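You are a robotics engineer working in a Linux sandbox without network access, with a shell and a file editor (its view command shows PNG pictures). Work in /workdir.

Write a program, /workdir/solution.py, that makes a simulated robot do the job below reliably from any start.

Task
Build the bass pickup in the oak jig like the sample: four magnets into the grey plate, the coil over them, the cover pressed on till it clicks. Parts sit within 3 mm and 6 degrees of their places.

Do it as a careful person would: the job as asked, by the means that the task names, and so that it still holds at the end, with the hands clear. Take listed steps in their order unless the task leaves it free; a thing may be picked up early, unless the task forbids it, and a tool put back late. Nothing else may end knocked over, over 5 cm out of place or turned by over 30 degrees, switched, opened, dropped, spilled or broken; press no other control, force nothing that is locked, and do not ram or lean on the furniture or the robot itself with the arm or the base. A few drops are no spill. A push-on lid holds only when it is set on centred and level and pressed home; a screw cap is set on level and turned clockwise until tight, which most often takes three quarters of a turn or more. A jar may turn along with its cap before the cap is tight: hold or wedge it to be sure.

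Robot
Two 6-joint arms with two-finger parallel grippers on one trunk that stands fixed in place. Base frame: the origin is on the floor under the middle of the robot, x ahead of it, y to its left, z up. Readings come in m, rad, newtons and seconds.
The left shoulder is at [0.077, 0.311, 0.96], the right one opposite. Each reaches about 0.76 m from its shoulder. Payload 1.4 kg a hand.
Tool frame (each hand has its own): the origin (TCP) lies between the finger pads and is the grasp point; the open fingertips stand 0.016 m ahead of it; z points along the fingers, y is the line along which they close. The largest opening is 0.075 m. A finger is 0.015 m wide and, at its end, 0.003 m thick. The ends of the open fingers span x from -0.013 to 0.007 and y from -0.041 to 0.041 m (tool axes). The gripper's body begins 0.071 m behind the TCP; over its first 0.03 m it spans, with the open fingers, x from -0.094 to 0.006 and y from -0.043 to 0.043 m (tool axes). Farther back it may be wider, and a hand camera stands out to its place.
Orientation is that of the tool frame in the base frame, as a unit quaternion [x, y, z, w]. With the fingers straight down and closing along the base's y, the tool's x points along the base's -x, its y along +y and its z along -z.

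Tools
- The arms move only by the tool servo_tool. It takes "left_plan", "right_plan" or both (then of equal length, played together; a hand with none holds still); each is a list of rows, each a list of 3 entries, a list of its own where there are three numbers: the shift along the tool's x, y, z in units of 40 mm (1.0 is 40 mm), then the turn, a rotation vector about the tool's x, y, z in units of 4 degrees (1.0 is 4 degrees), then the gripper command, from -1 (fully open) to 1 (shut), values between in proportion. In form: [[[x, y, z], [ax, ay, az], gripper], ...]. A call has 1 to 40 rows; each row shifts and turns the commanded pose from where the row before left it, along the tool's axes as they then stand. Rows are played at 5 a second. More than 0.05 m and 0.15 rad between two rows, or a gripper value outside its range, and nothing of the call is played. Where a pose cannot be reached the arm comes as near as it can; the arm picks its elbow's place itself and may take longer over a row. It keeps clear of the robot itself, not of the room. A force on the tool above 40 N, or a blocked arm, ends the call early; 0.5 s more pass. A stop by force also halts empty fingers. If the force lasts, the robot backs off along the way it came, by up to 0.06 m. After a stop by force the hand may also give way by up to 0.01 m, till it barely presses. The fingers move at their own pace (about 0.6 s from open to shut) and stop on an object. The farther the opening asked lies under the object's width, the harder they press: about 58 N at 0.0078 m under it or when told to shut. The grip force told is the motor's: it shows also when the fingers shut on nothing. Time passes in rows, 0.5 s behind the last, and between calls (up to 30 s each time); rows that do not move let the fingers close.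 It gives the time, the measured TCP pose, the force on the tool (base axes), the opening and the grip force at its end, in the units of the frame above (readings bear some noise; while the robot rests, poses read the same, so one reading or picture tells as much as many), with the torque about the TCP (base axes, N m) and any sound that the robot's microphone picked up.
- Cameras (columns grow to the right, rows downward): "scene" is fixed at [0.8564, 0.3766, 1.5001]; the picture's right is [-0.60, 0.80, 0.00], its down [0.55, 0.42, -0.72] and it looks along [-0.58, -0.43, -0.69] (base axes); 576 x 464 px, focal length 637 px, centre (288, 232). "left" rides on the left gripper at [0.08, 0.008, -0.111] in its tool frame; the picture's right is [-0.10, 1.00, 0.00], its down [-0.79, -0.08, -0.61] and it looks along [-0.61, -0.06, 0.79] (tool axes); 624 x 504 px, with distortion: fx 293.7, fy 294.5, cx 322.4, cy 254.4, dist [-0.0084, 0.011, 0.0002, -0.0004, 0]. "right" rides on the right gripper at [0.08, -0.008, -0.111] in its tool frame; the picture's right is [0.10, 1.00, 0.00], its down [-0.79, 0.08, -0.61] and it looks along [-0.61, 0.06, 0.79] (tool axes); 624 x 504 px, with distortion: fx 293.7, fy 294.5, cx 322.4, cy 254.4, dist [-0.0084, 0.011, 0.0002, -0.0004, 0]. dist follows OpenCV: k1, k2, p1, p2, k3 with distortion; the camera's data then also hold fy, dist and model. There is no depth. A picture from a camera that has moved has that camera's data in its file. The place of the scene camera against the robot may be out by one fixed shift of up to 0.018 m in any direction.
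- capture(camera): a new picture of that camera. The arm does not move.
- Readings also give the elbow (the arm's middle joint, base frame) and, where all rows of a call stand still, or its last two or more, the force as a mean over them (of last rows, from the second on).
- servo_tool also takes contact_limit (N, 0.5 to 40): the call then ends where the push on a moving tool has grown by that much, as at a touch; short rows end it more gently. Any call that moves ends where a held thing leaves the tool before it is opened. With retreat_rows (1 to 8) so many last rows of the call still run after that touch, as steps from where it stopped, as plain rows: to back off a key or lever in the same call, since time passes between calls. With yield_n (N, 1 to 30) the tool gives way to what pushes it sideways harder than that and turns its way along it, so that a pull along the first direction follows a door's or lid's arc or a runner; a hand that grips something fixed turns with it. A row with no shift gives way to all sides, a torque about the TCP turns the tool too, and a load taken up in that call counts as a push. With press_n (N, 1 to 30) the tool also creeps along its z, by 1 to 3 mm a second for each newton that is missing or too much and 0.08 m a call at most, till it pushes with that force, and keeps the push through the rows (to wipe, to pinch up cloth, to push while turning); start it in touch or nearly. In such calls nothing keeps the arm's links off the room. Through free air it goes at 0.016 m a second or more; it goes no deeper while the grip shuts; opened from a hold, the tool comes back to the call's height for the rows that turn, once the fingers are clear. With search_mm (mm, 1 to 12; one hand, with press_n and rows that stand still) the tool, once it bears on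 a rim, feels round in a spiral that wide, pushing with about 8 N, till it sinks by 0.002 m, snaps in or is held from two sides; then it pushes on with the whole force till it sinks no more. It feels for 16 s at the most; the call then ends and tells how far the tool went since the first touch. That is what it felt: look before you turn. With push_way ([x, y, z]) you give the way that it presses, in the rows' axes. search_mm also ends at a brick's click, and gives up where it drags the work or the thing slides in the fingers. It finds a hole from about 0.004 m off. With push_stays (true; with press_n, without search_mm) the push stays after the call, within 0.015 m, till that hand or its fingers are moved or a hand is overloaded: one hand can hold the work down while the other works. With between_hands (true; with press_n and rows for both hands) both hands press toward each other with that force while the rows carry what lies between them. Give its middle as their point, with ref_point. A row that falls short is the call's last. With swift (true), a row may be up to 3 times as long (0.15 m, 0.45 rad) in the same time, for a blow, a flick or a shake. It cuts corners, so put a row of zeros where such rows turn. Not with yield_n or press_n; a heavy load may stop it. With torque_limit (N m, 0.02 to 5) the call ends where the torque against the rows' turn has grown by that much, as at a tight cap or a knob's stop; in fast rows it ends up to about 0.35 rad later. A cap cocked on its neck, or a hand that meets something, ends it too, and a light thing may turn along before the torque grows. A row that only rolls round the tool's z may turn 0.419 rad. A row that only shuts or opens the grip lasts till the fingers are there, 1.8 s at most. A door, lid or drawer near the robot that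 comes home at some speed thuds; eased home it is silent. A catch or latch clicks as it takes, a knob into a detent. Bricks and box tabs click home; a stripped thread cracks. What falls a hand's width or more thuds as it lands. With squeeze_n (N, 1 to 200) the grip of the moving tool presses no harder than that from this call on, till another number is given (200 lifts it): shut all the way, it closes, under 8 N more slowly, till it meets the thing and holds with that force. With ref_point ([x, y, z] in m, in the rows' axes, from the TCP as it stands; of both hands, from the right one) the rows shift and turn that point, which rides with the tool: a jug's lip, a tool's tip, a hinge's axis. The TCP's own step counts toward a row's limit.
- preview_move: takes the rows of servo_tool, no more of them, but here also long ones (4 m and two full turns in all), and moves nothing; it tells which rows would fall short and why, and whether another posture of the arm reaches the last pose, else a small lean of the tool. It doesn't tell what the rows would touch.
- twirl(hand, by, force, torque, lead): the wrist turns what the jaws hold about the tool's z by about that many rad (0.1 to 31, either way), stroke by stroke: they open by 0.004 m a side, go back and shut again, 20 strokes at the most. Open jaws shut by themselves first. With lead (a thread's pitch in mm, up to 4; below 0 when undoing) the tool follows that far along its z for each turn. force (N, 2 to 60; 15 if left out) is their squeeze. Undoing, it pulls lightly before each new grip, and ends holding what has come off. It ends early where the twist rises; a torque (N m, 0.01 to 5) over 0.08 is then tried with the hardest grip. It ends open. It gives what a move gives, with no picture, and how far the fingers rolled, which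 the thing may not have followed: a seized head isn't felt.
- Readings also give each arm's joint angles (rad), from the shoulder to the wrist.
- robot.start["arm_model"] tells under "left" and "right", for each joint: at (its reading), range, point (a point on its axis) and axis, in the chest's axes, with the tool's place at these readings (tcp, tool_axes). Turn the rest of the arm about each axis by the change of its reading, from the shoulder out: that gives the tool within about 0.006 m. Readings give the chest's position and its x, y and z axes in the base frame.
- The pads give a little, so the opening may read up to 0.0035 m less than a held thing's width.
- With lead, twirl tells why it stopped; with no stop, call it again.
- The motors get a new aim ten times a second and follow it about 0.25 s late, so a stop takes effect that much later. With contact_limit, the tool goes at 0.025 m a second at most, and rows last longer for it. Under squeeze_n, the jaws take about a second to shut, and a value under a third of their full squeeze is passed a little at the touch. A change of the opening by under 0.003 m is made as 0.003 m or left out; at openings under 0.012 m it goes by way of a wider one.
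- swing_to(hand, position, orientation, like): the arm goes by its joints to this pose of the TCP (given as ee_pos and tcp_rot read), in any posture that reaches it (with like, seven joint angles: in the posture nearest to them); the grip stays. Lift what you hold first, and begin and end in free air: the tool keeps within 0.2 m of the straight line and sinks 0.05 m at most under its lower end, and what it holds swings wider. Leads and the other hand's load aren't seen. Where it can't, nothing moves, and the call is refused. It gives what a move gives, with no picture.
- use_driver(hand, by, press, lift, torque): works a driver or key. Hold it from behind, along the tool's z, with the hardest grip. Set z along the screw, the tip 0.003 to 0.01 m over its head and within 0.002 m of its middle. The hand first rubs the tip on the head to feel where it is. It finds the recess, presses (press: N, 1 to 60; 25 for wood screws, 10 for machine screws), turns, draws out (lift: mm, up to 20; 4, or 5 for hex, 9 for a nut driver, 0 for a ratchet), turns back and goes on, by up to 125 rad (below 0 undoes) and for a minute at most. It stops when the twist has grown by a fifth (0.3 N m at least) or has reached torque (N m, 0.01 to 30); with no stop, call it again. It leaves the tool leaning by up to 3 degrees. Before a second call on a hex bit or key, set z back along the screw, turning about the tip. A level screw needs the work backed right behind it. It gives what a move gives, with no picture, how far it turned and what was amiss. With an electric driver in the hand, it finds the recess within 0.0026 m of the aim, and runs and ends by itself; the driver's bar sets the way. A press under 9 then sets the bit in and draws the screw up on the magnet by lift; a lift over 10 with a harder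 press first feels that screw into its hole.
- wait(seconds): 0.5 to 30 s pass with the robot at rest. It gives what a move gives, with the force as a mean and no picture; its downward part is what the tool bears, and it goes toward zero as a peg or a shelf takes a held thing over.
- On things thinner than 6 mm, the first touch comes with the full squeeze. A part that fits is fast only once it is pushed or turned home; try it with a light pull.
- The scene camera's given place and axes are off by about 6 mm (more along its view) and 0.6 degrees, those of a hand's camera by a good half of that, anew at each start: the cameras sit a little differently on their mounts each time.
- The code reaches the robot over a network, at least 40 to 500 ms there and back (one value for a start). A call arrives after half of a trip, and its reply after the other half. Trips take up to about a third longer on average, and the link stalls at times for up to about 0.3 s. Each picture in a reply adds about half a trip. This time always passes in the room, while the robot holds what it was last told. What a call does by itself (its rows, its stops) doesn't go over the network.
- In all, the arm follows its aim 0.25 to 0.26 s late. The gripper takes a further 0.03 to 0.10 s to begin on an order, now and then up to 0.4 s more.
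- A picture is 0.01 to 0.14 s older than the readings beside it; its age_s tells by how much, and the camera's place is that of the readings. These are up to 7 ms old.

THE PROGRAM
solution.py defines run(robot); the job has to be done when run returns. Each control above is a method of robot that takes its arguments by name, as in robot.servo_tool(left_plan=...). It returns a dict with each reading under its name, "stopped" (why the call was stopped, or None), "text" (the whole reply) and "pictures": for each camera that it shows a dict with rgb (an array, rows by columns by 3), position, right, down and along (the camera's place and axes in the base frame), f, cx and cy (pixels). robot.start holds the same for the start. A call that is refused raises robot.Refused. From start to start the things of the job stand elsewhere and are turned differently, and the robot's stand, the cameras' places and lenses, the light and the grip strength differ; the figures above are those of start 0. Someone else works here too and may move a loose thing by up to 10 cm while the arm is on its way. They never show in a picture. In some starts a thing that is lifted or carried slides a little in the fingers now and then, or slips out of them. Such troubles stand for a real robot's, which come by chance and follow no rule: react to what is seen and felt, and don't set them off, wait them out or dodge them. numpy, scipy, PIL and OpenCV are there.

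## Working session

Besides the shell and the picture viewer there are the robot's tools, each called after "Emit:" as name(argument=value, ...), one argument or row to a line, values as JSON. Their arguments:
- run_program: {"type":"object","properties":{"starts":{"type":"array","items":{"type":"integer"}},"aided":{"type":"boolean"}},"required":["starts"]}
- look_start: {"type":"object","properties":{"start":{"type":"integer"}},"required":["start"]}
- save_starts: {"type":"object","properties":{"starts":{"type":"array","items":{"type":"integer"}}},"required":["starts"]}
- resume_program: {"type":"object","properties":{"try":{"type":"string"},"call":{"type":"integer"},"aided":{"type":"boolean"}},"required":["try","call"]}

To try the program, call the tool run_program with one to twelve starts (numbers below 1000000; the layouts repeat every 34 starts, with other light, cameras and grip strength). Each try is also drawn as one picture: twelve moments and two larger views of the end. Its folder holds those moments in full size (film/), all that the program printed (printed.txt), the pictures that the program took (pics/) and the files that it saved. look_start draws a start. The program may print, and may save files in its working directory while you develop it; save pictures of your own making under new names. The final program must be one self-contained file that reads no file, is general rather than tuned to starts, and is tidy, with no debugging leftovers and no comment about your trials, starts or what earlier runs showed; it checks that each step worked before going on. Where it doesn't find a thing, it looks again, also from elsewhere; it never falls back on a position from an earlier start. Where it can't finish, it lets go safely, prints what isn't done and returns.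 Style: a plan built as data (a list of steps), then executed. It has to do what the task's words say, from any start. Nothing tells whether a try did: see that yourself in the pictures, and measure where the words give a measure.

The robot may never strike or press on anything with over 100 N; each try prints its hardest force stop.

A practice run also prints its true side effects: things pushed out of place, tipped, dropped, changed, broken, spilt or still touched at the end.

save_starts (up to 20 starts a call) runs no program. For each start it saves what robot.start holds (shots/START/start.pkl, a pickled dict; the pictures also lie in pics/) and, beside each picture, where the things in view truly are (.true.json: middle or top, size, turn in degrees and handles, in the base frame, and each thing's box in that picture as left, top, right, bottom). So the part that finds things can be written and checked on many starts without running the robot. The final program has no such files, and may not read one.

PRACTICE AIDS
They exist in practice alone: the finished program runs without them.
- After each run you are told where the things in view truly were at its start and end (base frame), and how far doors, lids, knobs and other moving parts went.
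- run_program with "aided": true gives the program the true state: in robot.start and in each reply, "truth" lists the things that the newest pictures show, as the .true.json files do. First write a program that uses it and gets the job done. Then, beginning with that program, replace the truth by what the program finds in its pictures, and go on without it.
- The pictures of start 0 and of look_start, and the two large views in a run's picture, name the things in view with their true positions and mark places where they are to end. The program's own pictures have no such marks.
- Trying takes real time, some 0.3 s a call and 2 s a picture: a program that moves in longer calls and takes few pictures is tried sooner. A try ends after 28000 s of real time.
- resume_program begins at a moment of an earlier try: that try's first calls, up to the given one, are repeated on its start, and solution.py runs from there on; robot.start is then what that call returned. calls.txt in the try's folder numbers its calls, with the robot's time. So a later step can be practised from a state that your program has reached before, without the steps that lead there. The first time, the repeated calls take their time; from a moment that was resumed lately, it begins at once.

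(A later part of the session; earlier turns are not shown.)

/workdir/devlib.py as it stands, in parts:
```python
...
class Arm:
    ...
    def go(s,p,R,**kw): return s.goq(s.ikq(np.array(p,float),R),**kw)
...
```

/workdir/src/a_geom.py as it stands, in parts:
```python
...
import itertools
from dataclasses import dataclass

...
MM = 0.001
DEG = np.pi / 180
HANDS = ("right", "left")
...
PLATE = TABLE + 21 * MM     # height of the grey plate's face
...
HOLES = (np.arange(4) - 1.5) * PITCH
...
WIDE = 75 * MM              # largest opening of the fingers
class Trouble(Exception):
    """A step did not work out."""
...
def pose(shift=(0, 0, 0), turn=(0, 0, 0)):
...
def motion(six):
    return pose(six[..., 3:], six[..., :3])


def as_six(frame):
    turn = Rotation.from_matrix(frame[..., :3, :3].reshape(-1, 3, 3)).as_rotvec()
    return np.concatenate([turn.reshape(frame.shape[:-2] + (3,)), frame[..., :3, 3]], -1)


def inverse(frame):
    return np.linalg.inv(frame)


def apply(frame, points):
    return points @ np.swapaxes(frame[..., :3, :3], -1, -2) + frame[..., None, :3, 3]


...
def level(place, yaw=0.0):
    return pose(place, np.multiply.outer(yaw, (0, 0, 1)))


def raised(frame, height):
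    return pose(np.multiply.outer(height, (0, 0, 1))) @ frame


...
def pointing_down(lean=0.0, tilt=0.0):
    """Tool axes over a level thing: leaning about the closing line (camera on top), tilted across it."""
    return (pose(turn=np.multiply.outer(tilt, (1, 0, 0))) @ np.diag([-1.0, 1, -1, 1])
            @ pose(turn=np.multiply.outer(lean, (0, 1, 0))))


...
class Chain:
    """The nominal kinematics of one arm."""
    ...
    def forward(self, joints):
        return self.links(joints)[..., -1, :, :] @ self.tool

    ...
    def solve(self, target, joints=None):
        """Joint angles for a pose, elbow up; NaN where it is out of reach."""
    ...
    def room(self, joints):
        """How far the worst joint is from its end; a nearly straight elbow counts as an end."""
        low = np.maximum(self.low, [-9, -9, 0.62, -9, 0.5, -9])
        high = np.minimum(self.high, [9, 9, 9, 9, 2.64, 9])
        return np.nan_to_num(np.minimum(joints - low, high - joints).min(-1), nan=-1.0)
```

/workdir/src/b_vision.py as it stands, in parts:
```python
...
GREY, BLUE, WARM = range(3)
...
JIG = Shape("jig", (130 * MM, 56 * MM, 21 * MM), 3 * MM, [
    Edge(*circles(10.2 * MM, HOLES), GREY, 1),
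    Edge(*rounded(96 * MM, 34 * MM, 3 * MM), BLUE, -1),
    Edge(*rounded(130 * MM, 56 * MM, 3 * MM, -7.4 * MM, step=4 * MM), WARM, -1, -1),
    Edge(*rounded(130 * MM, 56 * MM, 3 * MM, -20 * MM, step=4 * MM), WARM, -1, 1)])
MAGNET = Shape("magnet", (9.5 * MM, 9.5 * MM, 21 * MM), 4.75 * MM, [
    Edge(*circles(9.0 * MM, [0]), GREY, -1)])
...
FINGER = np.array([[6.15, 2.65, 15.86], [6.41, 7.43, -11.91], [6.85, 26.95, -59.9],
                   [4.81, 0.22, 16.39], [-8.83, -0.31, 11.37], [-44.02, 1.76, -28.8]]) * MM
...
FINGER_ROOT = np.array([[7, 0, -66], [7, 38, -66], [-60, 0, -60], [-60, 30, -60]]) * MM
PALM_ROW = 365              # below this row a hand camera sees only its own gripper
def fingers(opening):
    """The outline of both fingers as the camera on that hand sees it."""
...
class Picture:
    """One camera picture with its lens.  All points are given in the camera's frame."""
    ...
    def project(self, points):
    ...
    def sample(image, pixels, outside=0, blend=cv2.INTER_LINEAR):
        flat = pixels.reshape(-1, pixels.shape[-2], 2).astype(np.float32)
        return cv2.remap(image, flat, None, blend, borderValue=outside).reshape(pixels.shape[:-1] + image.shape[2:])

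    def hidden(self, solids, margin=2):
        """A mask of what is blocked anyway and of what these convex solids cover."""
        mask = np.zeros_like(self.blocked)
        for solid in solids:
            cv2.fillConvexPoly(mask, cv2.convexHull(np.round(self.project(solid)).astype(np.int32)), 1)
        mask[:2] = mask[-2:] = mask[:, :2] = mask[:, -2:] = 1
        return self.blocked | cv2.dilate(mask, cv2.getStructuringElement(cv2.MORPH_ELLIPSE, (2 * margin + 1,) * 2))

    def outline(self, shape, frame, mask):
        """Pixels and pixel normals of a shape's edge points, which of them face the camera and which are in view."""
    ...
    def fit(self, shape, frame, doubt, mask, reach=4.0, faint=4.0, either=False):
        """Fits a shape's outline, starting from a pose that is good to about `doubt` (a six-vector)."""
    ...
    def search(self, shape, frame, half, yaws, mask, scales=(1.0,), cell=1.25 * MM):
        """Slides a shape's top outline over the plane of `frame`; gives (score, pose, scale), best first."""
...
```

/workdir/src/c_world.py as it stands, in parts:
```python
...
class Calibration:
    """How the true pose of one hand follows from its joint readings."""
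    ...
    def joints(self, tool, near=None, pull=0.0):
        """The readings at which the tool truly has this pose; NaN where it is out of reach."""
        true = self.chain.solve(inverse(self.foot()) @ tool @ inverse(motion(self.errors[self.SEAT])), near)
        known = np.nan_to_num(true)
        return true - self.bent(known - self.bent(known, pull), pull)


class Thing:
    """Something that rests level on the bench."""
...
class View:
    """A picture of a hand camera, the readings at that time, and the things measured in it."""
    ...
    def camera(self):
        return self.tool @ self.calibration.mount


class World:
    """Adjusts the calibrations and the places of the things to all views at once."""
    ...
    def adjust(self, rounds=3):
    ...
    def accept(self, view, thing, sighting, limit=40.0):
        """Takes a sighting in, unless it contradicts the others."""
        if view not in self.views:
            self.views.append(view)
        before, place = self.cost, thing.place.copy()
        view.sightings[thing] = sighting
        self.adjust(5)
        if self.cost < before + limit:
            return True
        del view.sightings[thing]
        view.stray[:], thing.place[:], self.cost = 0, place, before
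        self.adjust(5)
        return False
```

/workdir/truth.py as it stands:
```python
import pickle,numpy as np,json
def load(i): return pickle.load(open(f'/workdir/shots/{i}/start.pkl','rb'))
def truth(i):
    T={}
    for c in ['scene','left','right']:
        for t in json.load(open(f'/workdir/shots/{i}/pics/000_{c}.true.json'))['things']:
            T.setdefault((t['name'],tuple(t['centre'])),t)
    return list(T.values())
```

```bash
cd /workdir/src && cat > d_arm.py <<'EOF'

# ---------------------------------------------------------------- one arm with its camera

class Arm:
    """Moves one arm through true poses, allowing for its calibration and for the friction in its joints."""

    FRICTION = np.array([5, 18, 17, 15, 12, 8]) * 1e-3     # how far a joint trails its command

    def __init__(self, robot, hand):
        self.robot, self.hand = robot, hand
        self.chain = Chain(robot.start["arm_model"][hand], np.array(robot.start["chest position"]))
        self.take(robot.start)
        told = pose(robot.start[hand + "_ee_pos"], Rotation.from_quat(robot.start[hand + "_tcp_rot"]).as_rotvec())
        self.told_mount = inverse(told) @ Picture(robot.start["pictures"][hand]).told
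        self.calibration = Calibration(self.chain, self.told_mount)
        self.aim = self.chain.solve(told, self.joints)      # the joint angles last commanded
        self.lead = np.array([-self.FRICTION, self.FRICTION])   # command minus outcome, turning back and forth
        self.grip = WIDE
        self.finger_sightings = []

    def take(self, reply):
        self.reply = reply
        self.joints = np.array(reply[self.hand + "_joint angles"])[Chain.USED]
        self.opening = reply[self.hand + "_opening"]
        self.stray = np.zeros(6)
        return reply

    @property
    def pull(self):
        return np.clip((self.joints - self.aim) / self.FRICTION * 2, -1, 1)

    @property
    def tool(self):
        return self.calibration.tool(self.joints, self.pull) @ motion(self.stray)

    def play(self, path=(), grip=None, rest=0, pace=1.0, **options):
        """Commands these joint angles in turn, then rests for some rows."""
        self.grip = self.grip if grip is None else grip
        stations = [self.aim]
        for goal in path:
            start = stations[-1]
            poses = self.chain.forward(np.linspace(start, goal, 9))
            steps = as_six(inverse(poses[:-1]) @ poses[1:]) * 8
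            size = max(np.linalg.norm(steps[:, :3], axis=1).max() / 0.12, np.linalg.norm(steps[:, 3:], axis=1).max() / 0.035)
            stations += list(np.linspace(start, goal, int(size / pace) + 2)[1:])
        poses = self.chain.forward(np.array(stations + stations[-1:] * rest))
        rows = [[(six[3:] / 0.04).tolist(), (six[:3] / (4 * DEG)).tolist(), float(np.clip(1 - 2 * self.grip / WIDE, -1, 1))]
                for six in as_six(inverse(poses[:-1]) @ poses[1:])]
        for first in range(0, len(rows), 40):
            reply = self.take(self.robot.servo_tool(**{self.hand + "_plan": rows[first:first + 40]}, **options))
            if reply["stopped"] or any("out of reach" in key for key in reply):
                self.aim = self.joints
                return False
        self.aim = stations[-1]
        return True

    def swing(self, joints):
        """Commands joint angles outright, which also ends any doubt about what was last commanded."""
        target = self.chain.forward(joints)
        self.take(self.robot.swing_to(hand=self.hand, position=target[:3, 3].tolist(),
                                      orientation=Rotation.from_matrix(target[:3, :3]).as_quat().tolist(),
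                                      like=np.insert(joints, 2, 0).tolist()))
        self.aim = joints

    def along(self, tools):
        path = self.calibration.joints(tools)
        if not np.isfinite(path).all():
            raise Trouble(f"the {self.hand} arm cannot reach that far")
        return path

    def leads(self, way):
        return np.where(way > 0, self.lead[1], self.lead[0])

    def descend(self, target, height, pace=0.3):
        """Comes straight down onto a pose with every joint already pulling the way it has to go."""
        path = self.along(raised(target, np.linspace(height, 0, 4)))
        self.way = np.where(path[-1] >= path[0], 1, -1)
        slack = np.clip(0.012 - np.abs(path[-1] - path[0]), 0.003, 0.006)
        self.play([path[0] + self.leads(-self.way) - self.way * slack], rest=1)
        return self.play(path + self.leads(self.way), pace=pace, rest=2)

    def learn(self, share=1.0):
        """Notes how far the joints have stayed behind in the last descent."""
        behind = self.aim - self.calibration.joints(self.tool, self.joints, self.pull)
        own = (self.way > 0).astype(int), np.arange(6)
        self.lead[own] += share * (behind - self.lead[own])

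    def look(self, loose=1.0):
        picture = Picture(self.robot.capture(camera=self.hand)["pictures"][self.hand])
        self.block(picture)
        return View(picture, self.calibration, self.joints, self.pull, loose)

    def block(self, picture):
        finger = np.vstack([FINGER, FINGER_ROOT]) + [0, self.opening / 2, 0]
        seen = inverse(self.calibration.mount)
        picture.blocked = picture.hidden([apply(seen, finger[part] * [1, side, 1]) for side in (1, -1)
                                          for part in ([0, 1, 3, 4, 5], [1, 2, 5, 6, 7, 8, 9])], 3)
        picture.blocked[PALM_ROW:] = 1

    def find_fingers(self, picture):
        """Refines where the camera sits from the outline of the fingers in its picture."""
        shape, told = fingers(self.opening), inverse(self.told_mount)
        picture.blocked[:] = 0
        mask = picture.hidden([])
        frame = inverse(self.calibration.mount)
        if not self.finger_sightings:
            pixels, across, _, _ = picture.outline(shape, told, mask)
            side, depth = np.arange(-10, 10.1, 0.5) * MM, np.arange(-12, 12.1, 3) * MM
            tries = pose(list(itertools.product(side, side, depth))) @ told
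            pixels = picture.project(apply(tries, shape.points))
            shade = np.log(picture.channels[BLUE] + 20)
            rise = picture.sample(shade, pixels + 1.5 * across) - picture.sample(shade, pixels - 1.5 * across)
            frame = tries[np.tanh(rise / 0.2).mean(1).argmax()]
        doubt = np.array([0.005] * 3 + [3 * MM] * 3)
        sighting = picture.fit(shape, frame, doubt, mask, faint=2.5)
        if sighting.found > 0.55:
            self.finger_sightings.append(sighting)
            slopes = [np.diag(1 / doubt)] + [s.slope for s in self.finger_sightings]
            goals = [np.zeros(6)] + [s.slope @ as_six(inverse(told) @ s.pose) - s.misfit for s in self.finger_sightings]
            self.calibration.mount = inverse(told @ motion(np.linalg.lstsq(np.vstack(slopes), np.concatenate(goals), rcond=None)[0]))
        self.block(picture)
        return sighting.found > 0.55

EOF
cd /workdir; cat > devtail.py <<'EOF'

# ======== DEV ONLY
import pickle, traceback
np.set_printoptions(precision=2, suppress=True, linewidth=220)
def say(*a):
    with open('say.txt', 'a') as f: print(*a, file=f)
class Tap:
    def __init__(s, robot): s._r = robot; s.start = robot.start; s.Refused = robot.Refused; s.log = []
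    def __getattr__(s, name):
        def call(**kw):
            try: r = getattr(s._r, name)(**kw)
            except s.Refused as e:
                s.log.append((name, kw, 'Refused: %s' % e)); say('   REFUSED', name, e); raise
            s.log.append((name, kw, r))
            if name != 'capture':
                h = kw.get('hand') or ('left' if 'left_plan' in kw else 'right')
                extra = [k + ': ' + str(v) for k, v in r.items() if k not in ('text', 'truth', 'pictures', 'stopped', 'time') and not k.startswith(('left_', 'right_', 'chest')) and 'allow a turn' not in k]
                say('   #%d t=%.1f %s %s' % (len(s.log), r.get('time', -1), name[:5], h[0]), len(kw.get(h + '_plan', [])), {k: (np.round(v, 2).tolist()) for k, v in kw.items() if k not in ('left_plan', 'right_plan', 'hand', 'position', 'orientation', 'like')} or '',
                    r.get(h + '_ee_pos'), 'F', r.get(h + '_force'), 'op', r.get(h + '_opening'), r.get(h + '_gripper_force'), r.get('stopped') or '', *extra)
            else: say('   #%d capture %s' % (len(s.log), kw['camera']))
            return r
        return call
_run = run
def run(robot):
    tap = Tap(robot)
    try: _run(tap)
    except Exception: say(traceback.format_exc()); print(traceback.format_exc()[-600:])
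    finally: pickle.dump((robot.start, tap.log), open('log.pkl', 'wb'))
EOF
cat > t2.py <<'EOF'
exec(''.join(open('src/'+f).read() for f in ('a_geom.py','b_vision.py','c_world.py','d_arm.py')))
import pickle,time
from truth import *
np.set_printoptions(precision=2,suppress=True,linewidth=200)
class R: pass
X,E,MMM=pickle.load(open('fing.pkl','rb'))
for i in range(0,34,3):
  r=R();r.start=load(i)
  for h in HANDS:
    a=Arm(r,h);t=time.time();ok=a.find_fingers(Picture(r.start['pictures'][h]))
    print(i,h,ok,a.finger_sightings and round(a.finger_sightings[-1].found,2),as_six(inverse(a.told_mount)@a.calibration.mount)*1000,round(time.time()-t,2))
st,L,M=pickle.load(open('runs/007_start29/log.pkl','rb'))
r=R();r.start=st;A={h:Arm(r,h) for h in HANDS};W=World();jig=None
for h in HANDS:A[h].find_fingers(Picture(st['pictures'][h]))
for n,h,rep,cp in L[::3]:
    a=A[h];a.take(rep);a.aim=[m[1] for m in M if m[0]==h and m[4]['time']==rep['time']][0]
    pic=Picture(cp['pictures'][h]);a.block(pic);v=View(pic,a.calibration,a.joints,a.pull);t=time.time()
    guess=jig.pose if jig else level((.485,.05,PLATE),np.pi/2)
    fr=inverse(v.camera)@guess;f=pic.search(JIG,fr,(.03,.03),np.radians([-6,-3,0,3,6]),pic.blocked,(.92,.96,1,1.04,1.08));t1=time.time()-t
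    if not f: print(n,h,'none');continue
    sc,p,k=f[0];p=p.copy();p[:3,3]/=k
    s=pic.fit(JIG,p,np.array([.05]*3+[.005]*3),pic.blocked,5)
    jig=jig or Thing(JIG,v.camera@s.pose);c=W.cost;pre=as_six(inverse(s.pose)@inverse(v.camera)@jig.pose)*1000
    ok=W.accept(v,jig,s);print(h,round(sc,2),[round(x[0],2) for x in f[1:2]],k,'seen %.2f found %.2f'%(s.seen,s.found),ok,'dcost %.1f'%(W.cost-c),pre,v.stray*1000,'%.2f %.2f'%(t1,time.time()-t))
EOF
python3 t2.py
```

```text
0 right True 0.96 [-3.72 -1.37  0.91  0.18 -1.67 -0.86] 0.15
0 left True 0.97 [-3.15  1.47  3.11  1.63 -1.7   2.82] 0.08
3 right True 0.91 [-4.64 -3.64 -7.41 -1.54  1.88 -3.94] 0.07
3 left True 0.9 [-0.75  1.58  3.96 -1.77  3.57  2.42] 0.07
6 right True 0.96 [-0.09 -1.49 -2.64 -0.96  1.44 -0.17] 0.07
6 left True 0.92 [ 0.9   2.67  1.09 -2.1   0.46 -0.04] 0.07
9 right True 0.8 [-4.44 -1.46  1.55 -1.74  1.11  2.33] 0.07
9 left True 0.83 [-3.76 -2.4   2.26  0.8  -1.01  3.49] 0.07
12 right True 0.92 [-0.44  0.06 -0.65  0.08  2.06  0.7 ] 0.07
12 left True 0.9 [ 4.7  -1.48 -3.81 -0.08  0.99  5.42] 0.07
15 right True 0.71 [ 5.12 -3.27  1.26  1.21 -2.24  2.53] 0.07
15 left True 0.78 [-3.68  0.   -1.56 -0.19  6.35 -5.11] 0.08
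18 right True 0.88 [-1.31  4.32  6.65  0.22 -1.82 -0.19] 0.07
18 left True 0.81 [ 0.07 -1.89 -3.07  2.81 -0.8   2.38] 0.07
21 right True 0.72 [-2.03  2.67 -0.73  4.01  0.72 -7.14] 0.07
21 left True 0.93 [ 1.63 -3.04 -2.68 -1.29 -1.43  0.48] 0.07
24 right True 0.93 [-0.61  0.34  2.32 -0.17  0.32  3.67] 0.07
24 left True 0.91 [-5.   -1.89  3.96 -1.55  1.17  1.51] 0.07
27 right True 0.8 [ 1.65  2.52  1.28 -2.85 -0.95 -1.18] 0.07
27 left True 0.81 [-1.09 -0.1   6.14  1.79 -1.17  1.73] 0.08
30 right True 0.96 [ 5.03 -1.19  1.39 -1.22 -3.2   1.16] 0.07
30 left True 0.91 [ 1.43  0.93  2.13 -2.16  0.84  2.44] 0.07
33 right True 0.87 [-3.96 -1.19  4.23  2.7  -1.67 -3.04] 0.08
33 left True 0.91 [-0.18 -0.56 -3.11  0.48 -1.19 -7.13] 0.08
left 0.84 [np.float32(0.6)] 0.92 seen 1.00 found 1.00 True dcost 2.3 [-57.6   20.28  -0.58  -0.    -0.    -0.  ] [-0.07 -0.01  0.03  0.01 -0.    0.01] 0.08 0.08
left 0.83 [np.float32(0.65)] 1 seen 1.00 found 0.98 True dcost 3.9 [-17.5   24.28  -0.11  -5.37   0.51  -0.16] [-0.14 -0.46  0.39  0.01  0.06  0.05] 0.08 0.08
left 0.7 [np.float32(0.54)] 1 seen 0.70 found 0.90 True dcost 4.7 [ 4.06  5.94  5.54 -1.31 -1.54 -1.38] [ 0.34 -0.09 -0.7  -0.13  0.08  0.02] 0.08 0.08
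left 0.86 [np.float32(0.71)] 1 seen 0.87 found 1.00 True dcost 3.3 [-2.41 -2.88 -1.52  1.22  0.19 -0.96] [-0.21  0.26  0.86  0.1   0.04  0.22] 0.06 0.07
left 0.85 [np.float32(0.64)] 1 seen 1.00 found 1.00 True dcost 4.2 [-8.12  6.29 -2.43  0.11  1.29 -0.17] [ 0.57 -0.33 -0.13  0.12 -0.21  0.03] 0.07 0.08
left 0.84 [np.float32(0.64)] 1 seen 1.00 found 1.00 True dcost 2.1 [ 2.98 -0.69  2.56  0.06 -0.89  0.31] [ 0.07 -0.45 -0.81 -0.19  0.04 -0.04] 0.08 0.08
left 0.86 [np.float32(0.6)] 1 seen 1.00 found 0.99 True dcost 9.2 [18.16  4.7  -2.92 -0.29  0.41 -0.46] [ 0.63  1.19  0.33  0.16 -0.03 -0.23] 0.08 0.09
left 0.85 [np.float32(0.61)] 1 seen 1.00 found 1.00 True dcost 4.8 [11.98  2.7  -2.07 -0.95 -0.86 -0.93] [ 0.43  0.53  0.21  0.09 -0.27  0.18] 0.08 0.08
left 0.82 [np.float32(0.63)] 1 seen 0.93 found 1.00 True dcost 6.1 [-6.61 -2.08  0.1  -1.16 -0.66  1.5 ] [ 0.26 -0.19  0.28  0.18 -0.38 -0.2 ] 0.07 0.08
left 0.86 [np.float32(0.73)] 1 seen 0.91 found 1.00 True dcost 1.6 [-6.28 -3.61  2.28  0.15 -0.08 -0.13] [ 0.04 -0.28 -0.36 -0.04 -0.02  0.15] 0.07 0.08
left 0.81 [np.float32(0.62)] 1 seen 1.00 found 1.00 True dcost 13.8 [ 1.71  1.08 -2.72 -0.69  1.3  -1.82] [-1.13  0.08  1.07  0.13  0.6   0.64] 0.07 0.08
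left 0.82 [np.float32(0.63)] 1 seen 1.00 found 1.00 True dcost 5.1 [-3.46  5.43 -2.83 -0.91 -0.26 -0.41] [-0.05  1.1   0.72  0.35 -0.05  0.36] 0.08 0.09
right 0.83 [np.float32(0.55)] 1.04 seen 1.00 found 0.95 True dcost 1.3 [-20.61  16.65   1.74 -10.42 -15.37  -3.21] [-0.02 -0.   -0.03  0.01 -0.   -0.  ] 0.08 0.09
right 0.84 [np.float32(0.63)] 1.04 seen 1.00 found 1.00 True dcost 11.6 [10.23 -0.35 -6.35 -1.75  1.98 -7.37] [-0.33  0.13  0.8   0.13  0.12  0.18] 0.08 0.09
right 0.85 [np.float32(0.66)] 1 seen 1.00 found 1.00 True dcost 3.7 [-12.69  -3.58   4.52   0.88  -0.19   0.04] [ 0.32 -0.17 -0.98 -0.08 -0.01 -0.03] 0.08 0.09
right 0.87 [np.float32(0.59)] 1 seen 0.82 found 0.99 True dcost 0.5 [ 1.11  0.72  0.56  0.21  0.79 -0.41] [-0.06  0.15 -0.11  0.01  0.06  0.05] 0.08 0.09
right 0.87 [np.float32(0.74)] 0.96 seen 0.88 found 1.00 True dcost 7.2 [-3.94 -5.66  6.09  2.6   0.15  1.42] [-0.3  -0.24 -1.03 -0.17  0.16 -0.08] 0.08 0.09
right 0.86 [np.float32(0.67)] 1 seen 0.96 found 0.99 True dcost 3.2 [-0.94 -1.15 -0.01  0.11 -1.68  0.18] [ 0.34 -0.2   0.16 -0.22 -0.25 -0.02] 0.08 0.09
right 0.85 [np.float32(0.65)] 1 seen 0.97 found 0.93 True dcost 39.2 [47.37  3.97 -0.51 -0.18  0.13 -1.16] [-0.78  1.71 -0.58  0.29 -0.18 -0.24] 0.08 0.09
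right 0.86 [np.float32(0.66)] 1 seen 1.00 found 0.96 True dcost 10.6 [19.56  2.53  0.75  0.43  0.76 -1.39] [ 0.05  1.23 -0.79  0.29  0.14  0.06] 0.07 0.09
right 0.85 [np.float32(0.64)] 1 seen 0.99 found 1.00 True dcost 22.1 [-22.88   3.86  -1.6   -2.02   0.16  -1.8 ] [ 0.53 -1.14  0.02 -0.3  -0.41  0.48] 0.08 0.09
right 0.85 [np.float32(0.65)] 1 seen 1.00 found 1.00 True dcost 5.3 [-7.04  2.42 -0.27  0.5   0.32 -1.01] [ 0.37 -0.17 -0.14  0.22  0.13  0.42] 0.08 0.09
right 0.86 [np.float32(0.61)] 1 seen 0.85 found 0.95 True dcost 13.7 [25.93  3.47  1.26 -0.52 -0.53 -1.55] [ 1.34  0.41 -0.48  0.06 -0.06  0.06] 0.08 0.09
right 0.85 [np.float32(0.64)] 1 seen 1.00 found 1.00 True dcost 28.6 [-26.73   6.27  -0.74  -1.76   1.2   -1.59] [ 0.78 -0.91 -0.21 -0.26 -0.71  0.56] 0.08 0.09
```

```bash
cd /workdir; python3 - <<'EOF'
s=open('src/c_world.py').read()
s=s.replace('''        before, place = self.cost, thing.place.copy()
        view.sightings[thing] = sighting
''','''        before, place = self.cost, thing.place.copy()
        vague = sighting.slope * [0.02, 0.006, 0.002, 0.1 * MM, 0.1 * MM, 0.5 * MM]     # the shapes are not exact
        soften = np.linalg.inv(np.linalg.cholesky(np.eye(6) + vague @ vague.T))
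        view.sightings[thing] = replace(sighting, slope=soften @ sighting.slope, misfit=soften @ sighting.misfit)
''')
open('src/c_world.py','w').write(s)
s=open('src/a_geom.py').read().replace('import dataclass','import dataclass, replace');open('src/a_geom.py','w').write(s)
EOF
cat > x1.py <<'EOF'

def run(robot):
    A={h:Arm(robot,h) for h in HANDS};W=World()
    for h in HANDS: A[h].find_fingers(Picture(robot.start['pictures'][h]))
    l,a=A['left'],A['right']
    l.swing(l.chain.solve(level((.22,.47,1.0))@pointing_down()))
    tr=robot.start['truth'];pc=[t for t in tr if 'plate' in t['name']][0]['centre']
    mags=[Thing(MAGNET,level((*t['centre'][:2],PLATE))) for t in tr if 'magnet' in t['name']]
    jig=Thing(JIG,level((pc[0],pc[1],PLATE),np.pi/2));things=[jig]+mags
    def look(first=False,held=None,loose=1):
        v=a.look(loose);pic=v.picture
        for th in things:
            fr=inverse(v.camera)@th.pose
            mask=pic.hidden([apply(inverse(a.calibration.mount)@held,MAGNET.shell)] if held is not None else [])
            if th is jig:
                mask=mask|pic.hidden([apply(inverse(v.camera)@m.pose,MAGNET.shell) for m in mags if m in things])
            if pic.outline(th.shape,fr,mask)[3].mean()<(.3 if th is jig else .7): continue
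            if first or th is not jig:
                f=pic.search(th.shape,fr,(.03,.03) if first and th is jig else (.012,.012),np.radians([-6,-3,0,3,6]) if th is jig else [0],mask,(.92,.96,1,1.04,1.08) if th is jig else [1])
                if not f: say('  no',th.shape.name);continue
                sc,fr,k=f[0];fr=fr.copy();fr[:3,3]/=k
            s=pic.fit(th.shape,fr,np.array([.03]*3+[.003]*3) if th is jig else np.array([.005]*3+[.002]*3),mask,4)
            pre=as_six(inverse(s.pose)@inverse(v.camera)@th.pose)*1000;c=W.cost
            ok=s.found>.6 and W.accept(v,th,s)
            say('  ',th.shape.name,'seen %.2f found %.2f'%(s.seen,s.found),ok,'dc %.1f'%(W.cost-c),pre,th.place*1000)
        a.stray=v.stray.copy()
        return v
    def best(frames):
        q=a.calibration.joints(frames);r=np.minimum(a.chain.room(q),a.chain.room(a.calibration.joints(raised(frames,.04))));i=r.argmax();say('room',r[i],q[i]);return i
    for dx,dy,z,yaw,lean in((-.1,-.05,.95,-60,10),(-.1,.05,.92,-20,0),(-.05,0,.90,-80,20)):
        a.swing(a.along(level((pc[0]+dx,pc[1]+dy,z),yaw*DEG)@pointing_down(lean*DEG)));look(True)
    a.play(grip=.02,rest=4);v=look();say('fingers',a.find_fingers(v.picture));W.adjust()
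    lean=22*DEG
    grasp=pose((0,0,-.006))@pointing_down(lean)@pose((0,0,-.011))
    for k,m in enumerate(sorted(mags,key=lambda m:m.place[2])[:2]):
        yaws=np.radians(np.arange(-180,180,10));y=yaws[best(level(m.pose[:3,3],yaws)@grasp)]
        tgt=lambda:level(m.pose[:3,3],y)@grasp
        a.play([a.along(raised(a.tool,.03))]);a.play([a.along(raised(tgt(),.05))],grip=.022,rest=2);look()
        for i in range(3):
            a.descend(raised(tgt(),.018),.02);look();a.learn();say('err',as_six(inverse(raised(tgt(),.018))@a.tool)*1000,a.lead*1000)
        a.play(a.along(raised(tgt(),np.array([.009,0])))+a.leads(a.way),pace=.3,rest=2);look();say('err',as_six(inverse(tgt())@a.tool)*1000)
        held=inverse(a.tool)@level(m.pose[:3,3],y);things.remove(m)
        a.play(grip=0,rest=5);a.look()
        def inhand(v,held):
            s=v.picture.fit(MAGNET,inverse(a.calibration.mount)@held,np.array([.005,.005,.005,.002,.002,.001]),v.picture.hidden([]),4,either=True)
            h=a.calibration.mount@s.pose;say('inhand',s.seen,s.found,as_six(inverse(held)@h)*1000,h[:3,3]*1000);return h
        a.play([a.along(raised(a.tool,.05))],rest=2,pace=.5);held=inhand(look(held=held),held)
        hole=lambda:(jig.pose@pose((HOLES[3-k],0,0)))[:3,3]
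        yaws=np.radians(np.arange(-110,-60,5));y2=yaws[best(level(hole()+[0,0,.021],yaws)@inverse(held))]
        tg=lambda h:level(hole()+[0,0,.021+h],y2)@inverse(held)
        a.play([a.along(tg(.04))],rest=2);look(held=held)
        for i in range(4):
            a.descend(tg(.003),.02);v=look(held=held);inhand(v,held);a.learn();say('err',as_six(inverse(jig.pose@pose((HOLES[3-k],0,0)))@a.tool@held@pose((0,0,-.021)))*1000,a.lead*1000)
        way=a.tool[:3,:3].T@[0,0,-1]
        r=a.take(robot.servo_tool(right_plan=[[[0,0,0],[0,0,0],1.]]*3,press_n=6,search_mm=3,push_way=way.tolist()));say(r['text'])
        v=look(held=held,loose=8);inhand(v,held);say('err',as_six(inverse(jig.pose@pose((HOLES[3-k],0,0)))@a.tool@held@pose((0,0,-.021)))*1000)
        a.aim=a.joints;a.play(grip=.016,rest=4);look(held=held,loose=8)
        a.play([a.along(raised(a.tool,.05))],rest=2,pace=.5);a.swing(a.aim);look()
EOF
cat > mk.sh <<'EOF'
cd /workdir; cat src/a_geom.py src/b_vision.py src/c_world.py src/d_arm.py "$@" devtail.py > solution.py; python3 -m py_compile solution.py
EOF
sh mk.sh x1.py
```

```text
(no output)
```

Emit:
run_program(
  starts=[0],
  aided=true,
)

```text
start 0: the program ran to its end; ended at 3 s after 3 calls; force stops 0; side effects: none; picture: runs/009_start0/film.png
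truly, at the start (base frame, m): copper coil middle [0.442, -0.042, 0.806], turned 60.0 degrees; rod magnet middle [0.544, 0.148, 0.81], turned -148.0 degrees; rod magnet middle [0.378, -0.026, 0.81], turned 38.0 degrees; rod magnet middle [0.403, 0.044, 0.81], turned -91.0 degrees; rod magnet middle [0.557, 0.098, 0.81], turned -76.0 degrees; black pickup cover middle [0.447, 0.182, 0.808], turned -73.0 degrees; mounted sample pickup middle [0.53, -0.15, 0.814], turned -90.0 degrees; grey bobbin plate middle [0.535, 0.0, 0.817], turned -90.0 degrees; ink pad lid middle [0.635, -0.065, 0.814], turned to -0.0 degrees (shut 0.0, open 115.0); black ink pad middle [0.637, -0.065, 0.806], turned -90.0 degrees
truly, at the end (base frame, m): copper coil middle [0.442, -0.042, 0.806], turned 60.0 degrees; rod magnet middle [0.544, 0.148, 0.81], turned -148.0 degrees; rod magnet middle [0.378, -0.026, 0.81], turned 38.0 degrees; rod magnet middle [0.403, 0.044, 0.81], turned -91.0 degrees; rod magnet middle [0.557, 0.098, 0.81], turned -76.0 degrees; black pickup cover middle [0.447, 0.182, 0.808], turned -73.0 degrees; grey bobbin plate middle [0.535, 0.0, 0.817], turned -90.0 degrees; mounted sample pickup middle [0.53, -0.15, 0.814], turned -90.0 degrees; ink pad lid middle [0.635, -0.065, 0.814], turned to -0.0 degrees (shut 0.0, open 115.0); black ink pad middle [0.637, -0.065, 0.806], turned -90.0 degrees; rubber stamp middle [0.65, 0.04, 0.839], turned -90.0 degrees; mahogany offcut middle [0.73, -0.19, 0.822], turned -90.0 degrees; sanding block middle [0.81, -0.06, 0.815], turned 0.0 degrees; open wax tin middle [0.81, 0.05, 0.81], turned -105.0 degrees; maple finish sample middle [0.72, 0.22, 0.806], turned -86.0 degrees
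truly, parts that move: ink pad lid turns from 0 (shut) to 115 (open) degrees: -0 at the start, -0 to -0 on the way, -0 at the end
Traceback (most recent call last):
  File "solution.py", line 719, in run
    try: _run(tap)
         ~~~~^^^^^
  File "solution.py", line 666, in run
    a.swing(a.along(level((pc[0]+dx,pc[1]+dy,z),yaw*DEG)@pointing_down(lean*DEG)));look(True)
            ~~~~~~~^^^^^^^^^^^^^^^^^^^^^^^^^^^^^^^^^^^^^^^^^^^^^^^^^^^^^^^^^^^^^^
  File "solution.py", line 580, in along
    raise Trouble(f"the {self.hand} arm cannot reach that far")
<run_path>.Trouble: the right arm cannot reach that far
```

```bash
cd /workdir; python3 - <<'EOF'
s=open('x1.py').read()
a=s.index("    for dx,dy,z,yaw,lean in");b=s.index("    a.play(grip=.02,rest=4)")
s=s[:a]+'''    for dist,want in((.28,0),(.25,-50),(.2,-80)):
        Y,Ln=(g.ravel() for g in np.meshgrid(np.radians(np.arange(-120,121,10)),np.radians(np.arange(-20,31,10))))
        cam=level((0,0,0),Y)@pointing_down(Ln)@a.calibration.mount;ray=cam[:,:3,:3]@np.array([0,-.33,.94])
        cam[:,:3,3]=jig.pose[:3,3]-dist*ray;T=cam@inverse(a.calibration.mount);q=a.calibration.joints(T)
        cost=np.arccos(-ray[:,2])+abs(Y-want*DEG)*.5+100*(a.chain.room(q)<.1)+100*(T[:,2,3]<.88);i=cost.argmin();say('view',cost[i],Y[i]/DEG,Ln[i]/DEG,T[i,:3,3])
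        a.swing(q[i]);look(True)
'''+s[b:]
open('x1.py','w').write(s)
EOF
sh mk.sh x1.py
```

```text
(no output)
```

Emit:
run_program(
  starts=[0],
  aided=true,
)

```text
start 0: the program ran to its end; ended at 78 s after 48 calls; force stops 0; side effects: none; picture: runs/010_start0/film.png
truly, at the start (base frame, m): copper coil middle [0.442, -0.042, 0.806], turned 60.0 degrees; rod magnet middle [0.544, 0.148, 0.81], turned -148.0 degrees; rod magnet middle [0.378, -0.026, 0.81], turned 38.0 degrees; rod magnet middle [0.403, 0.044, 0.81], turned -91.0 degrees; rod magnet middle [0.557, 0.098, 0.81], turned -76.0 degrees; black pickup cover middle [0.447, 0.182, 0.808], turned -73.0 degrees; mounted sample pickup middle [0.53, -0.15, 0.814], turned -90.0 degrees; grey bobbin plate middle [0.535, 0.0, 0.817], turned -90.0 degrees; ink pad lid middle [0.635, -0.065, 0.814], turned to -0.0 degrees (shut 0.0, open 115.0); black ink pad middle [0.637, -0.065, 0.806], turned -90.0 degrees
truly, at the end (base frame, m): copper coil middle [0.442, -0.042, 0.806], turned 60.0 degrees; rod magnet middle [0.544, 0.148, 0.81], turned -148.0 degrees; rod magnet middle [0.533, 0.034, 0.826], turned -168.0 degrees; rod magnet middle [0.403, 0.044, 0.81], turned -91.0 degrees; rod magnet middle [0.557, 0.098, 0.81], turned -76.0 degrees; black pickup cover middle [0.447, 0.182, 0.808], turned -73.0 degrees; grey bobbin plate middle [0.535, 0.0, 0.817], turned -90.0 degrees; rubber stamp middle [0.65, 0.04, 0.839], turned -90.0 degrees; ink pad lid middle [0.635, -0.065, 0.814], turned to -0.0 degrees (shut 0.0, open 115.0); black ink pad middle [0.637, -0.065, 0.806], turned -90.0 degrees; mounted sample pickup middle [0.53, -0.15, 0.814], turned -90.0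 degrees; maple finish sample middle [0.72, 0.22, 0.806], turned -86.0 degrees; open wax tin middle [0.81, 0.05, 0.81], turned -105.0 degrees; mahogany offcut middle [0.73, -0.19, 0.822], turned -90.0 degrees; sanding block middle [0.81, -0.06, 0.815], turned 0.0 degrees; white index card middle [0.68, 0.36, 0.8], turned -90.0 degrees
truly, parts that move: ink pad lid turns from 0 (shut) to 115 (open) degrees: -0 at the start, -0 to -0 on the way, -0 at the end
Traceback (most recent call last):
  File "solution.py", line 723, in run
    try: _run(tap)
         ~~~~^^^^^
  File "solution.py", line 677, in run
    a.play([a.along(raised(a.tool,.03))]);a.play([a.along(raised(tgt(),.05))],grip=.022,rest=2);look()
            ~~~~~~~^^^^^^^^^^^^^^^^^^^^
  File "solution.py", line 580, in along
    raise Trouble(f"the {self.hand} arm cannot reach that far")
<run_path>.Trouble: the right arm cannot reach that far
```

```bash
cd /workdir; cut -c1-260 runs/010_start0/say.txt | head -170
```

```text
   #1 t=1.2 swing l 0  [0.2209, 0.471, 1.0007] F [5.3, 3.4, 4.2] op 0.075 0.1 
view 1.005014490305393 -90.0 29.999999999999996 [ 0.53 -0.07  0.96]
   #2 t=2.6 swing r 0  [0.533, -0.0723, 0.9639] F [2.0, 0.5, 1.3] op 0.075 0.0 
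   #3 capture right
   jig seen 1.00 found 0.96 True dc 0.5 [ -8.04 -27.3  -12.72   0.55  -2.64  10.44] [1585.36  533.96    6.33]
   magnet seen 1.00 found 1.00 True dc 0.3 [ 0.04  0.03  0.   -2.23 -3.41 -0.15] [ -0.   380.29 -22.54]
   magnet seen 1.00 found 1.00 True dc 0.3 [-0.12 -0.03  0.   -1.05 -2.42 -0.11] [ -0.   404.35  46.31]
   magnet seen 1.00 found 1.00 True dc 1.0 [-0.18  0.07  0.    2.63 -6.5  -0.19] [ -0.   554.09 104.4 ]
view 0.5686821773068106 -90.0 29.999999999999996 [ 0.53 -0.06  0.93]
   #4 t=4.0 swing r 0  [0.5374, -0.0645, 0.9369] F [8.6, 1.6, 3.5] op 0.075 0.0 
   #5 capture right
   jig seen 1.00 found 0.96 True dc 4.8 [ 6.46  0.81 -2.5  -1.95 -0.81 -1.1 ] [1604.24  527.25    7.15]
   magnet seen 1.00 found 1.00 True dc 0.4 [ 0.01 -0.09  0.   -0.07  0.16 -0.02] [ -0.   374.53 -24.47]
   magnet seen 1.00 found 1.00 True dc 0.5 [-0.15 -0.02  0.   -0.02 -0.1  -0.12] [ -0.   397.05  45.01]
   magnet seen 1.00 found 1.00 True dc 1.9 [-0.15  0.16  0.    0.16 -0.33 -0.27] [ -0.   545.32 105.75]
view 0.18230479607195849 -90.0 20.0 [ 0.53 -0.04  0.89]
   #6 t=5.4 swing r 0  [0.5343, -0.0407, 0.8942] F [10.7, 3.0, 1.8] op 0.075 0.1 
   #7 capture right
   jig seen 1.00 found 0.96 True dc 4.6 [-4.3   2.11 -1.97 -0.09 -1.79  0.45] [1591.58  525.76    6.41]
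   magnet seen 1.00 found 1.00 True dc 3.2 [ 0.18 -0.3   0.    0.61 -0.41  0.32] [ -0.   369.8  -23.57]
   magnet seen 1.00 found 1.00 True dc 1.2 [-0.11 -0.33  0.   -0.11 -0.06 -0.27] [ -0.   393.89  46.23]
   #8 t=7.8 servo r 4  [0.536, -0.0408, 0.8943] F [-8.7, -3.1, -1.3] op 0.0197 0.2 
   #9 capture right
   jig seen 0.96 found 0.98 True dc 1.0 [-15.69  -3.89   0.61  -0.22   0.05   0.13] [1590.68  525.62    5.29]
   magnet seen 1.00 found 1.00 True dc 1.9 [ 0.23 -0.26 -0.   -0.01 -0.19 -0.09] [ -0.   370.08 -24.07]
   magnet seen 1.00 found 0.94 True dc 1.8 [-0.05 -0.25  0.   -0.22 -0.13 -0.07] [ -0.   393.63  45.66]
fingers True
room 0.5513641123411277 [ 0.99  0.73  1.57  0.86  1.98 -1.44]
   #10 t=9.2 servo r 2  [0.5369, -0.0427, 0.9255] F [-9.6, -3.1, -2.6] op 0.0197 0.0 
   #11 t=17.5 servo r 37  [0.372, -0.0189, 0.8727] F [2.0, 2.3, -0.4] op 0.0227 0.0 
   #12 capture right
   jig seen 0.50 found 0.26 False dc 0.0 [ 2.81 -7.89 -5.4  -2.83 -1.25  0.1 ] [1593.91  524.9     5.58]
   magnet seen 0.75 found 1.00 True dc 0.9 [-0.01  0.02 -0.   -1.57 -2.46  0.2 ] [ -0.   370.73 -23.26]
   magnet seen 1.00 found 0.88 True dc 5.2 [-0.13  0.08 -0.   -0.26 -2.16  0.3 ] [ -0.   392.04  47.17]
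   #13 t=18.9 servo r 2  [0.378, -0.0187, 0.876] F [2.5, 4.2, -1.4] op 0.0227 0.1 
   #14 t=21.2 servo r 8  [0.3715, -0.0155, 0.8464] F [1.2, -0.2, 2.9] op 0.0227 0.1 
   #15 capture right
   magnet seen 1.00 found 1.00 True dc 16.8 [-0.08  0.02  0.    1.43 -2.86 -0.19] [ -0.   366.46 -21.37]
   magnet seen 1.00 found 1.00 True dc 5.3 [-0.28 -0.24 -0.    0.56 -0.51  0.32] [ -0.   389.08  48.85]
err [-5.88 -8.18  0.1  -1.19  4.15  4.51] [[ -5.   -18.   -17.   -11.26  -8.82  -8.  ]
 [  1.84  15.11   7.17  15.    12.    -1.26]]
   #16 t=22.9 servo r 3  [0.3787, -0.0152, 0.8759] F [0.7, 0.3, -2.8] op 0.0227 0.0 
   #17 t=25.2 servo r 8  [0.3742, -0.013, 0.8499] F [0.8, -0.1, 2.1] op 0.0227 0.1 
   #18 capture right
   magnet seen 1.00 found 1.00 True dc 5.3 [ 0.02  0.   -0.    0.19 -1.26  0.16] [ -0.   365.19 -21.1 ]
   magnet seen 1.00 found 0.88 True dc 4.6 [-0.09 -0.02 -0.   -0.07 -1.09  0.51] [ -0.   388.18  49.28]
err [ 1.69  0.64 -3.71  0.97  0.56  1.42] [[ -5.   -18.   -17.    -3.72 -10.74  -8.  ]
 [  1.97  16.82   1.17  15.    12.     3.01]]
   #19 t=26.8 servo r 3  [0.3777, -0.0153, 0.8741] F [-0.4, -0.6, -2.6] op 0.0227 0.1 
   #20 t=29.2 servo r 8  [0.3731, -0.013, 0.8498] F [0.5, 0.8, 2.6] op 0.0227 0.0 
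   #21 capture right
   magnet seen 1.00 found 1.00 True dc 2.3 [-0.05 -0.01  0.   -0.23  0.71 -0.12] [ -0.   365.24 -21.42]
   magnet seen 1.00 found 0.88 True dc 1.8 [-0.15 -0.13 -0.    0.01 -0.11  0.21] [ -0.   388.23  48.94]
err [-12.64   0.64   0.07  -0.5    1.28   1.33] [[ -5.   -18.   -17.   -14.96  -7.    -8.  ]
 [  0.94   9.27   9.13  15.    12.    -1.08]]
   #22 t=31.0 servo r 4  [0.3729, -0.0122, 0.8327] F [0.1, 1.1, 1.7] op 0.0227 0.1 
   #23 capture right
   magnet seen 1.00 found 1.00 True dc 2.4 [-0.07 -0.06 -0.   -0.15 -0.71  0.18] [ -0.   365.   -20.92]
   magnet seen 1.00 found 0.75 True dc 3.5 [-0.4  -0.08  0.    0.07 -0.62  0.09] [ -0.   388.13  49.37]
err [ 5.91 -2.17  6.47 -0.35  0.75  0.23]
   #24 t=33.3 servo r 5  [0.3729, -0.0123, 0.8326] F [-0.1, -1.4, 2.0] op 0.0079 58.1 
   #25 capture right
   #26 t=35.5 servo r 6  [0.3721, -0.0153, 0.8742] F [0.1, -0.8, -2.6] op 0.0079 57.9 
   #27 capture right
   magnet seen 1.00 found 1.00 True dc 3.7 [-0.14 -0.09 -0.    0.5  -1.08  0.19] [ -0.   387.25  49.52]
inhand 0.3125 0.0 [-0.  0. -0. -0. -0. -0.] [ 2.6  -0.74  5.21]
room -0.023874088317180853 [0.46 1.08 0.83 1.02 1.26 2.08]
   #28 t=44.0 servo r 37  [0.5301, 0.0327, 0.8923] F [-9.3, -4.4, -1.7] op 0.0079 57.9 
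   #29 capture right
   jig seen 0.47 found 1.00 True dc 6.6 [-36.49   7.96   0.65   0.37   1.79  -0.37] [1587.14  523.49    8.62]
   magnet seen 1.00 found 1.00 True dc 1.4 [-0.24  0.14  0.   13.81 -8.16  0.23] [ -0.   530.1  156.05]
   magnet seen 1.00 found 1.00 True dc 1.1 [ 0.16 -0.15 -0.   -0.21  0.04 -0.03] [ -0.   391.66  49.94]
   magnet seen 1.00 found 1.00 True dc 1.1 [-0.02  0.02  0.    0.27 -0.12 -0.03] [ -0.   543.44 106.97]
   #30 t=45.4 servo r 2  [0.5348, 0.0296, 0.893] F [-9.6, -3.9, -0.3] op 0.0079 58.0 
   #31 t=47.7 servo r 8  [0.5341, 0.0303, 0.8517] F [0.6, -0.3, 0.8] op 0.0079 57.8 
   #32 capture right
   jig seen 0.46 found 0.98 True dc 3.4 [-27.27   8.18   0.07   0.28   0.34  -0.18] [1584.78  524.29    8.07]
   magnet seen 1.00 found 0.88 True dc 2.8 [ 0.19 -0.49  0.   -0.42 -0.08 -0.09] [ -0.   392.5   49.74]
   magnet seen 1.00 found 0.94 True dc 1.3 [-0.02  0.1   0.    0.11  0.    0.08] [ -0.   544.28 106.37]
inhand 0.3125 0.0 [-0.  0.  0. -0. -0. -0.] [ 2.6  -0.74  5.21]
err [  -18.6    -20.51 -3132.36    -2.89     0.07     3.03] [[ -5.   -18.   -17.   -26.04  -7.    -8.  ]
 [  1.54   6.53  20.02  15.     1.06  30.49]]
   #33 t=49.5 servo r 3  [0.5356, 0.0296, 0.8836] F [15.4, 6.6, 1.3] op 0.0079 57.9 
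   #34 t=51.8 servo r 8  [0.5353, 0.0319, 0.851] F [2.3, -0.2, 1.5] op 0.0079 57.8 
   #35 capture right
   jig seen 0.44 found 0.91 True dc 3.2 [-27.88   8.46  -0.19  -0.17  -0.16  -0.  ] [1584.65  524.11    7.63]
   magnet seen 1.00 found 1.00 True dc 2.9 [ 0.22 -0.53  0.   -0.32 -0.12 -0.3 ] [ -0.   392.31  49.48]
   magnet seen 1.00 found 1.00 True dc 0.4 [-0.03  0.03  0.    0.14  0.03  0.05] [ -0.   544.08 106.11]
inhand 0.3125 0.0 [-0.  0.  0. -0. -0. -0.] [ 2.6  -0.74  5.21]
err [   1.13    3.34 3135.39   -0.67   -0.99    2.26] [[ -5.   -18.   -17.   -32.59  -7.    -8.  ]
 [  2.01  -2.37  34.85  15.     1.62  40.56]]
   #36 t=53.5 servo r 3  [0.5345, 0.0299, 0.8745] F [-1.2, -0.3, -2.9] op 0.0079 57.9 
   #37 t=55.8 servo r 8  [0.5338, 0.0303, 0.8474] F [3.8, 1.3, 2.4] op 0.0079 58.0 
   #38 capture right
   jig seen 0.43 found 0.99 True dc 6.4 [-23.15   2.6    0.95   0.74   0.78  -0.3 ] [1582.13  524.83    7.39]
   magnet seen 1.00 found 0.88 True dc 2.5 [ 0.17 -0.49 -0.   -0.39 -0.19 -0.15] [ -0.   393.24  49.46]
   magnet seen 1.00 found 0.94 True dc 1.6 [-0.13  0.06  0.   -0.08  0.23 -0.04] [ -0.   544.83 106.04]
inhand 0.3125 0.0 [-0.  0.  0. -0. -0. -0.] [ 2.6  -0.74  5.21]
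err [   4.24   -9.75 3133.06   -1.49    1.49   -1.2 ] [[ -5.   -18.   -17.   -32.23  -7.    -8.  ]
 [  1.89  -8.22  31.91  15.     2.85  48.41]]
   #39 t=57.4 servo r 3  [0.5356, 0.03, 0.8816] F [9.5, 4.6, -0.5] op 0.0079 58.7 
   #40 t=59.7 servo r 8  [0.535, 0.0301, 0.852] F [2.0, 1.1, 0.7] op 0.0079 57.2 
   #41 capture right
   jig seen 0.44 found 0.97 True dc 16.5 [-22.26  10.13   2.36   0.85   1.32  -1.07] [1578.84  525.51    7.09]
   magnet seen 1.00 found 1.00 True dc 3.3 [ 0.14 -0.54 -0.   -0.39 -0.27 -0.28] [ -0.   394.13  49.57]
   magnet seen 1.00 found 1.00 True dc 2.2 [-0.13  0.07  0.   -0.26  0.11 -0.25] [ -0.   544.48 107.39]
inhand 0.3125 0.0 [-0.  0.  0. -0. -0. -0.] [ 2.6  -0.74  5.21]
err [  -7.     -6.85 3131.11   -1.48    0.28    3.43] [[ -5.   -18.   -17.   -34.51  -7.    -8.  ]
 [  4.66  -7.18  31.52  15.     9.33  53.63]]
   #42 t=72.8 servo r 3 {'press_n': 6, 'search_mm': 3, 'push_way': [-0.38, 0.01, 0.93]} [0.5346, 0.0301, 0.8509] F [-0.4, 1.4, 1.1] op 0.0079 58.2  right hand out of reach, approached as far as the arm can: row 1, 2, 3 (row 1: joint 6 at its end (1 is at the s
time: 72.8
left_ee_pos: [0.2189, 0.4702, 0.9996]
left_tcp_rot: [-0.001, 1.0, 0.001, -0.006]
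left_force: [1.5, 0.5, 1.5]
left_mean force: [1.68, 0.86, 0.83]
left_ft_torque: [0.0, 0.07, 0.02]
left_opening: 0.075
left_gripper_force: 0.1
left_joint angles: [-0.693, -0.019, 0.0, 1.768, 1.4, 1.58, -0.689]
left_elbow: [0.072, 0.3099, 1.224]
right_ee_pos: [0.5346, 0.0301, 0.8509]
right_tcp_rot: [0.693, 0.696, 0.142, -0.12]
right_force: [-0.4, 1.4, 1.1]
right_mean force: [1.61, 0.69, 0.97]
right_ft_torque: [-0.01, 0.09, 0.03]
right_opening: 0.0079
right_gripper_force: 58.2
right_joint angles: [0.452, 1.11, 0.0, 0.761, 1.075, 1.251, 2.051]
right_elbow: [0.2909, -0.1879, 1.0768]
right hand out of reach, approached as far as the arm can: row 1, 2, 3 (row 1: joint 6 at its end (1 is at the shoulder); short by 0.0 m and 0.0 rad)
right joints allow a turn about the tool's z of: [0.0, -0.349]
chest position: [-0.0002, -0.0, 0.9602]
chest axes: [[1.0, 0.0, 0.0], [0.0, 1.0, 0.0], [0.0, 0.0, 1.0]]
   #43 capture right
   jig seen 0.43 found 0.96 True dc 1.9 [-28.62   6.79   2.4    0.79   0.34  -0.35] [1583.35  524.22    9.15]
   magnet seen 1.00 found 0.88 True dc 3.2 [ 0.23 -0.43 -0.   -1.28 -0.15 -0.37] [ -0.   392.7   50.99]
   magnet seen 1.00 found 1.00 True dc 1.2 [-0.14  0.07  0.    0.22  0.08 -0.17] [ -0.   544.41 107.36]
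inhand 0.3125 0.0 [-0.  0.  0. -0. -0. -0.] [ 2.6  -0.74  5.21]
err [  -1.44   -9.35 3131.39   -1.78    0.53    2.41]
   #44 t=74.9 servo r 4  [0.5349, 0.0296, 0.8508] F [-5.3, -1.7, 0.2] op 0.0159 0.0 
   #45 capture right
   jig seen 0.56 found 0.93 True dc 1.1 [-20.2    7.21   0.37  -0.26   0.04  -0.88] [1583.84  524.05    9.31]
   magnet seen 1.00 found 0.81 True dc 3.5 [ 0.19 -0.45 -0.   -1.42 -0.17 -0.29] [ -0.   392.63  51.  ]
   magnet seen 1.00 found 1.00 True dc 0.9 [-0.12  0.07  0.    0.13  0.11 -0.1 ] [ -0.   544.26 107.38]
   #46 t=77.0 servo r 5  [0.5365, 0.0283, 0.8997] F [-6.0, -3.2, -1.2] op 0.0159 0.0 
   #47 t=77.9 swing r 0  [0.5354, 0.0291, 0.9054] F [-1.6, -0.8, -0.7] op 0.0159 0.0 
   #48 capture right
   jig seen 0.62 found 0.87 True dc 20.3 [-25.73  10.8    2.47   0.17   1.78  -2.6 ] [1578.12  526.08    9.05]
   magnet seen 1.00 found 1.00 True dc 5.3 [-0.07  0.08  0.   -0.43 -0.93 -0.08] [ -0.   533.28 157.89]
   magnet seen 1.00 found 1.00 True dc 1.4 [ 0.19 -0.04 -0.    0.12  0.03 -0.2 ] [ -0.   394.11  52.53]
   magnet seen 1.00 found 1.00 True dc 1.9 [-0.09 -0.    0.   -0.21 -0.07 -0.21] [ -0.   545.78 108.87]
room 0.44106951375178083 [ 1.03  0.92  1.21  0.97  1.99 -1.59]
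Traceback (most recent call last):
  File "solution.py", line 723, in run
    try: _run(tap)
         ~~~~^^^^^
  File "solution.py", line 677, in run
    a.play([a.along(raised(a.tool,.03))]);a.play([a.along(raised(tgt(),.05))],grip=.022,rest=2);look()
            ~~~~~~~^^^^^^^^^^^^^^^^^^^^
  File "solution.py", line 580, in along
    raise Trouble(f"the {self.hand} arm cannot reach that far")
<run_path>.Trouble: the right arm cannot reach that far
```

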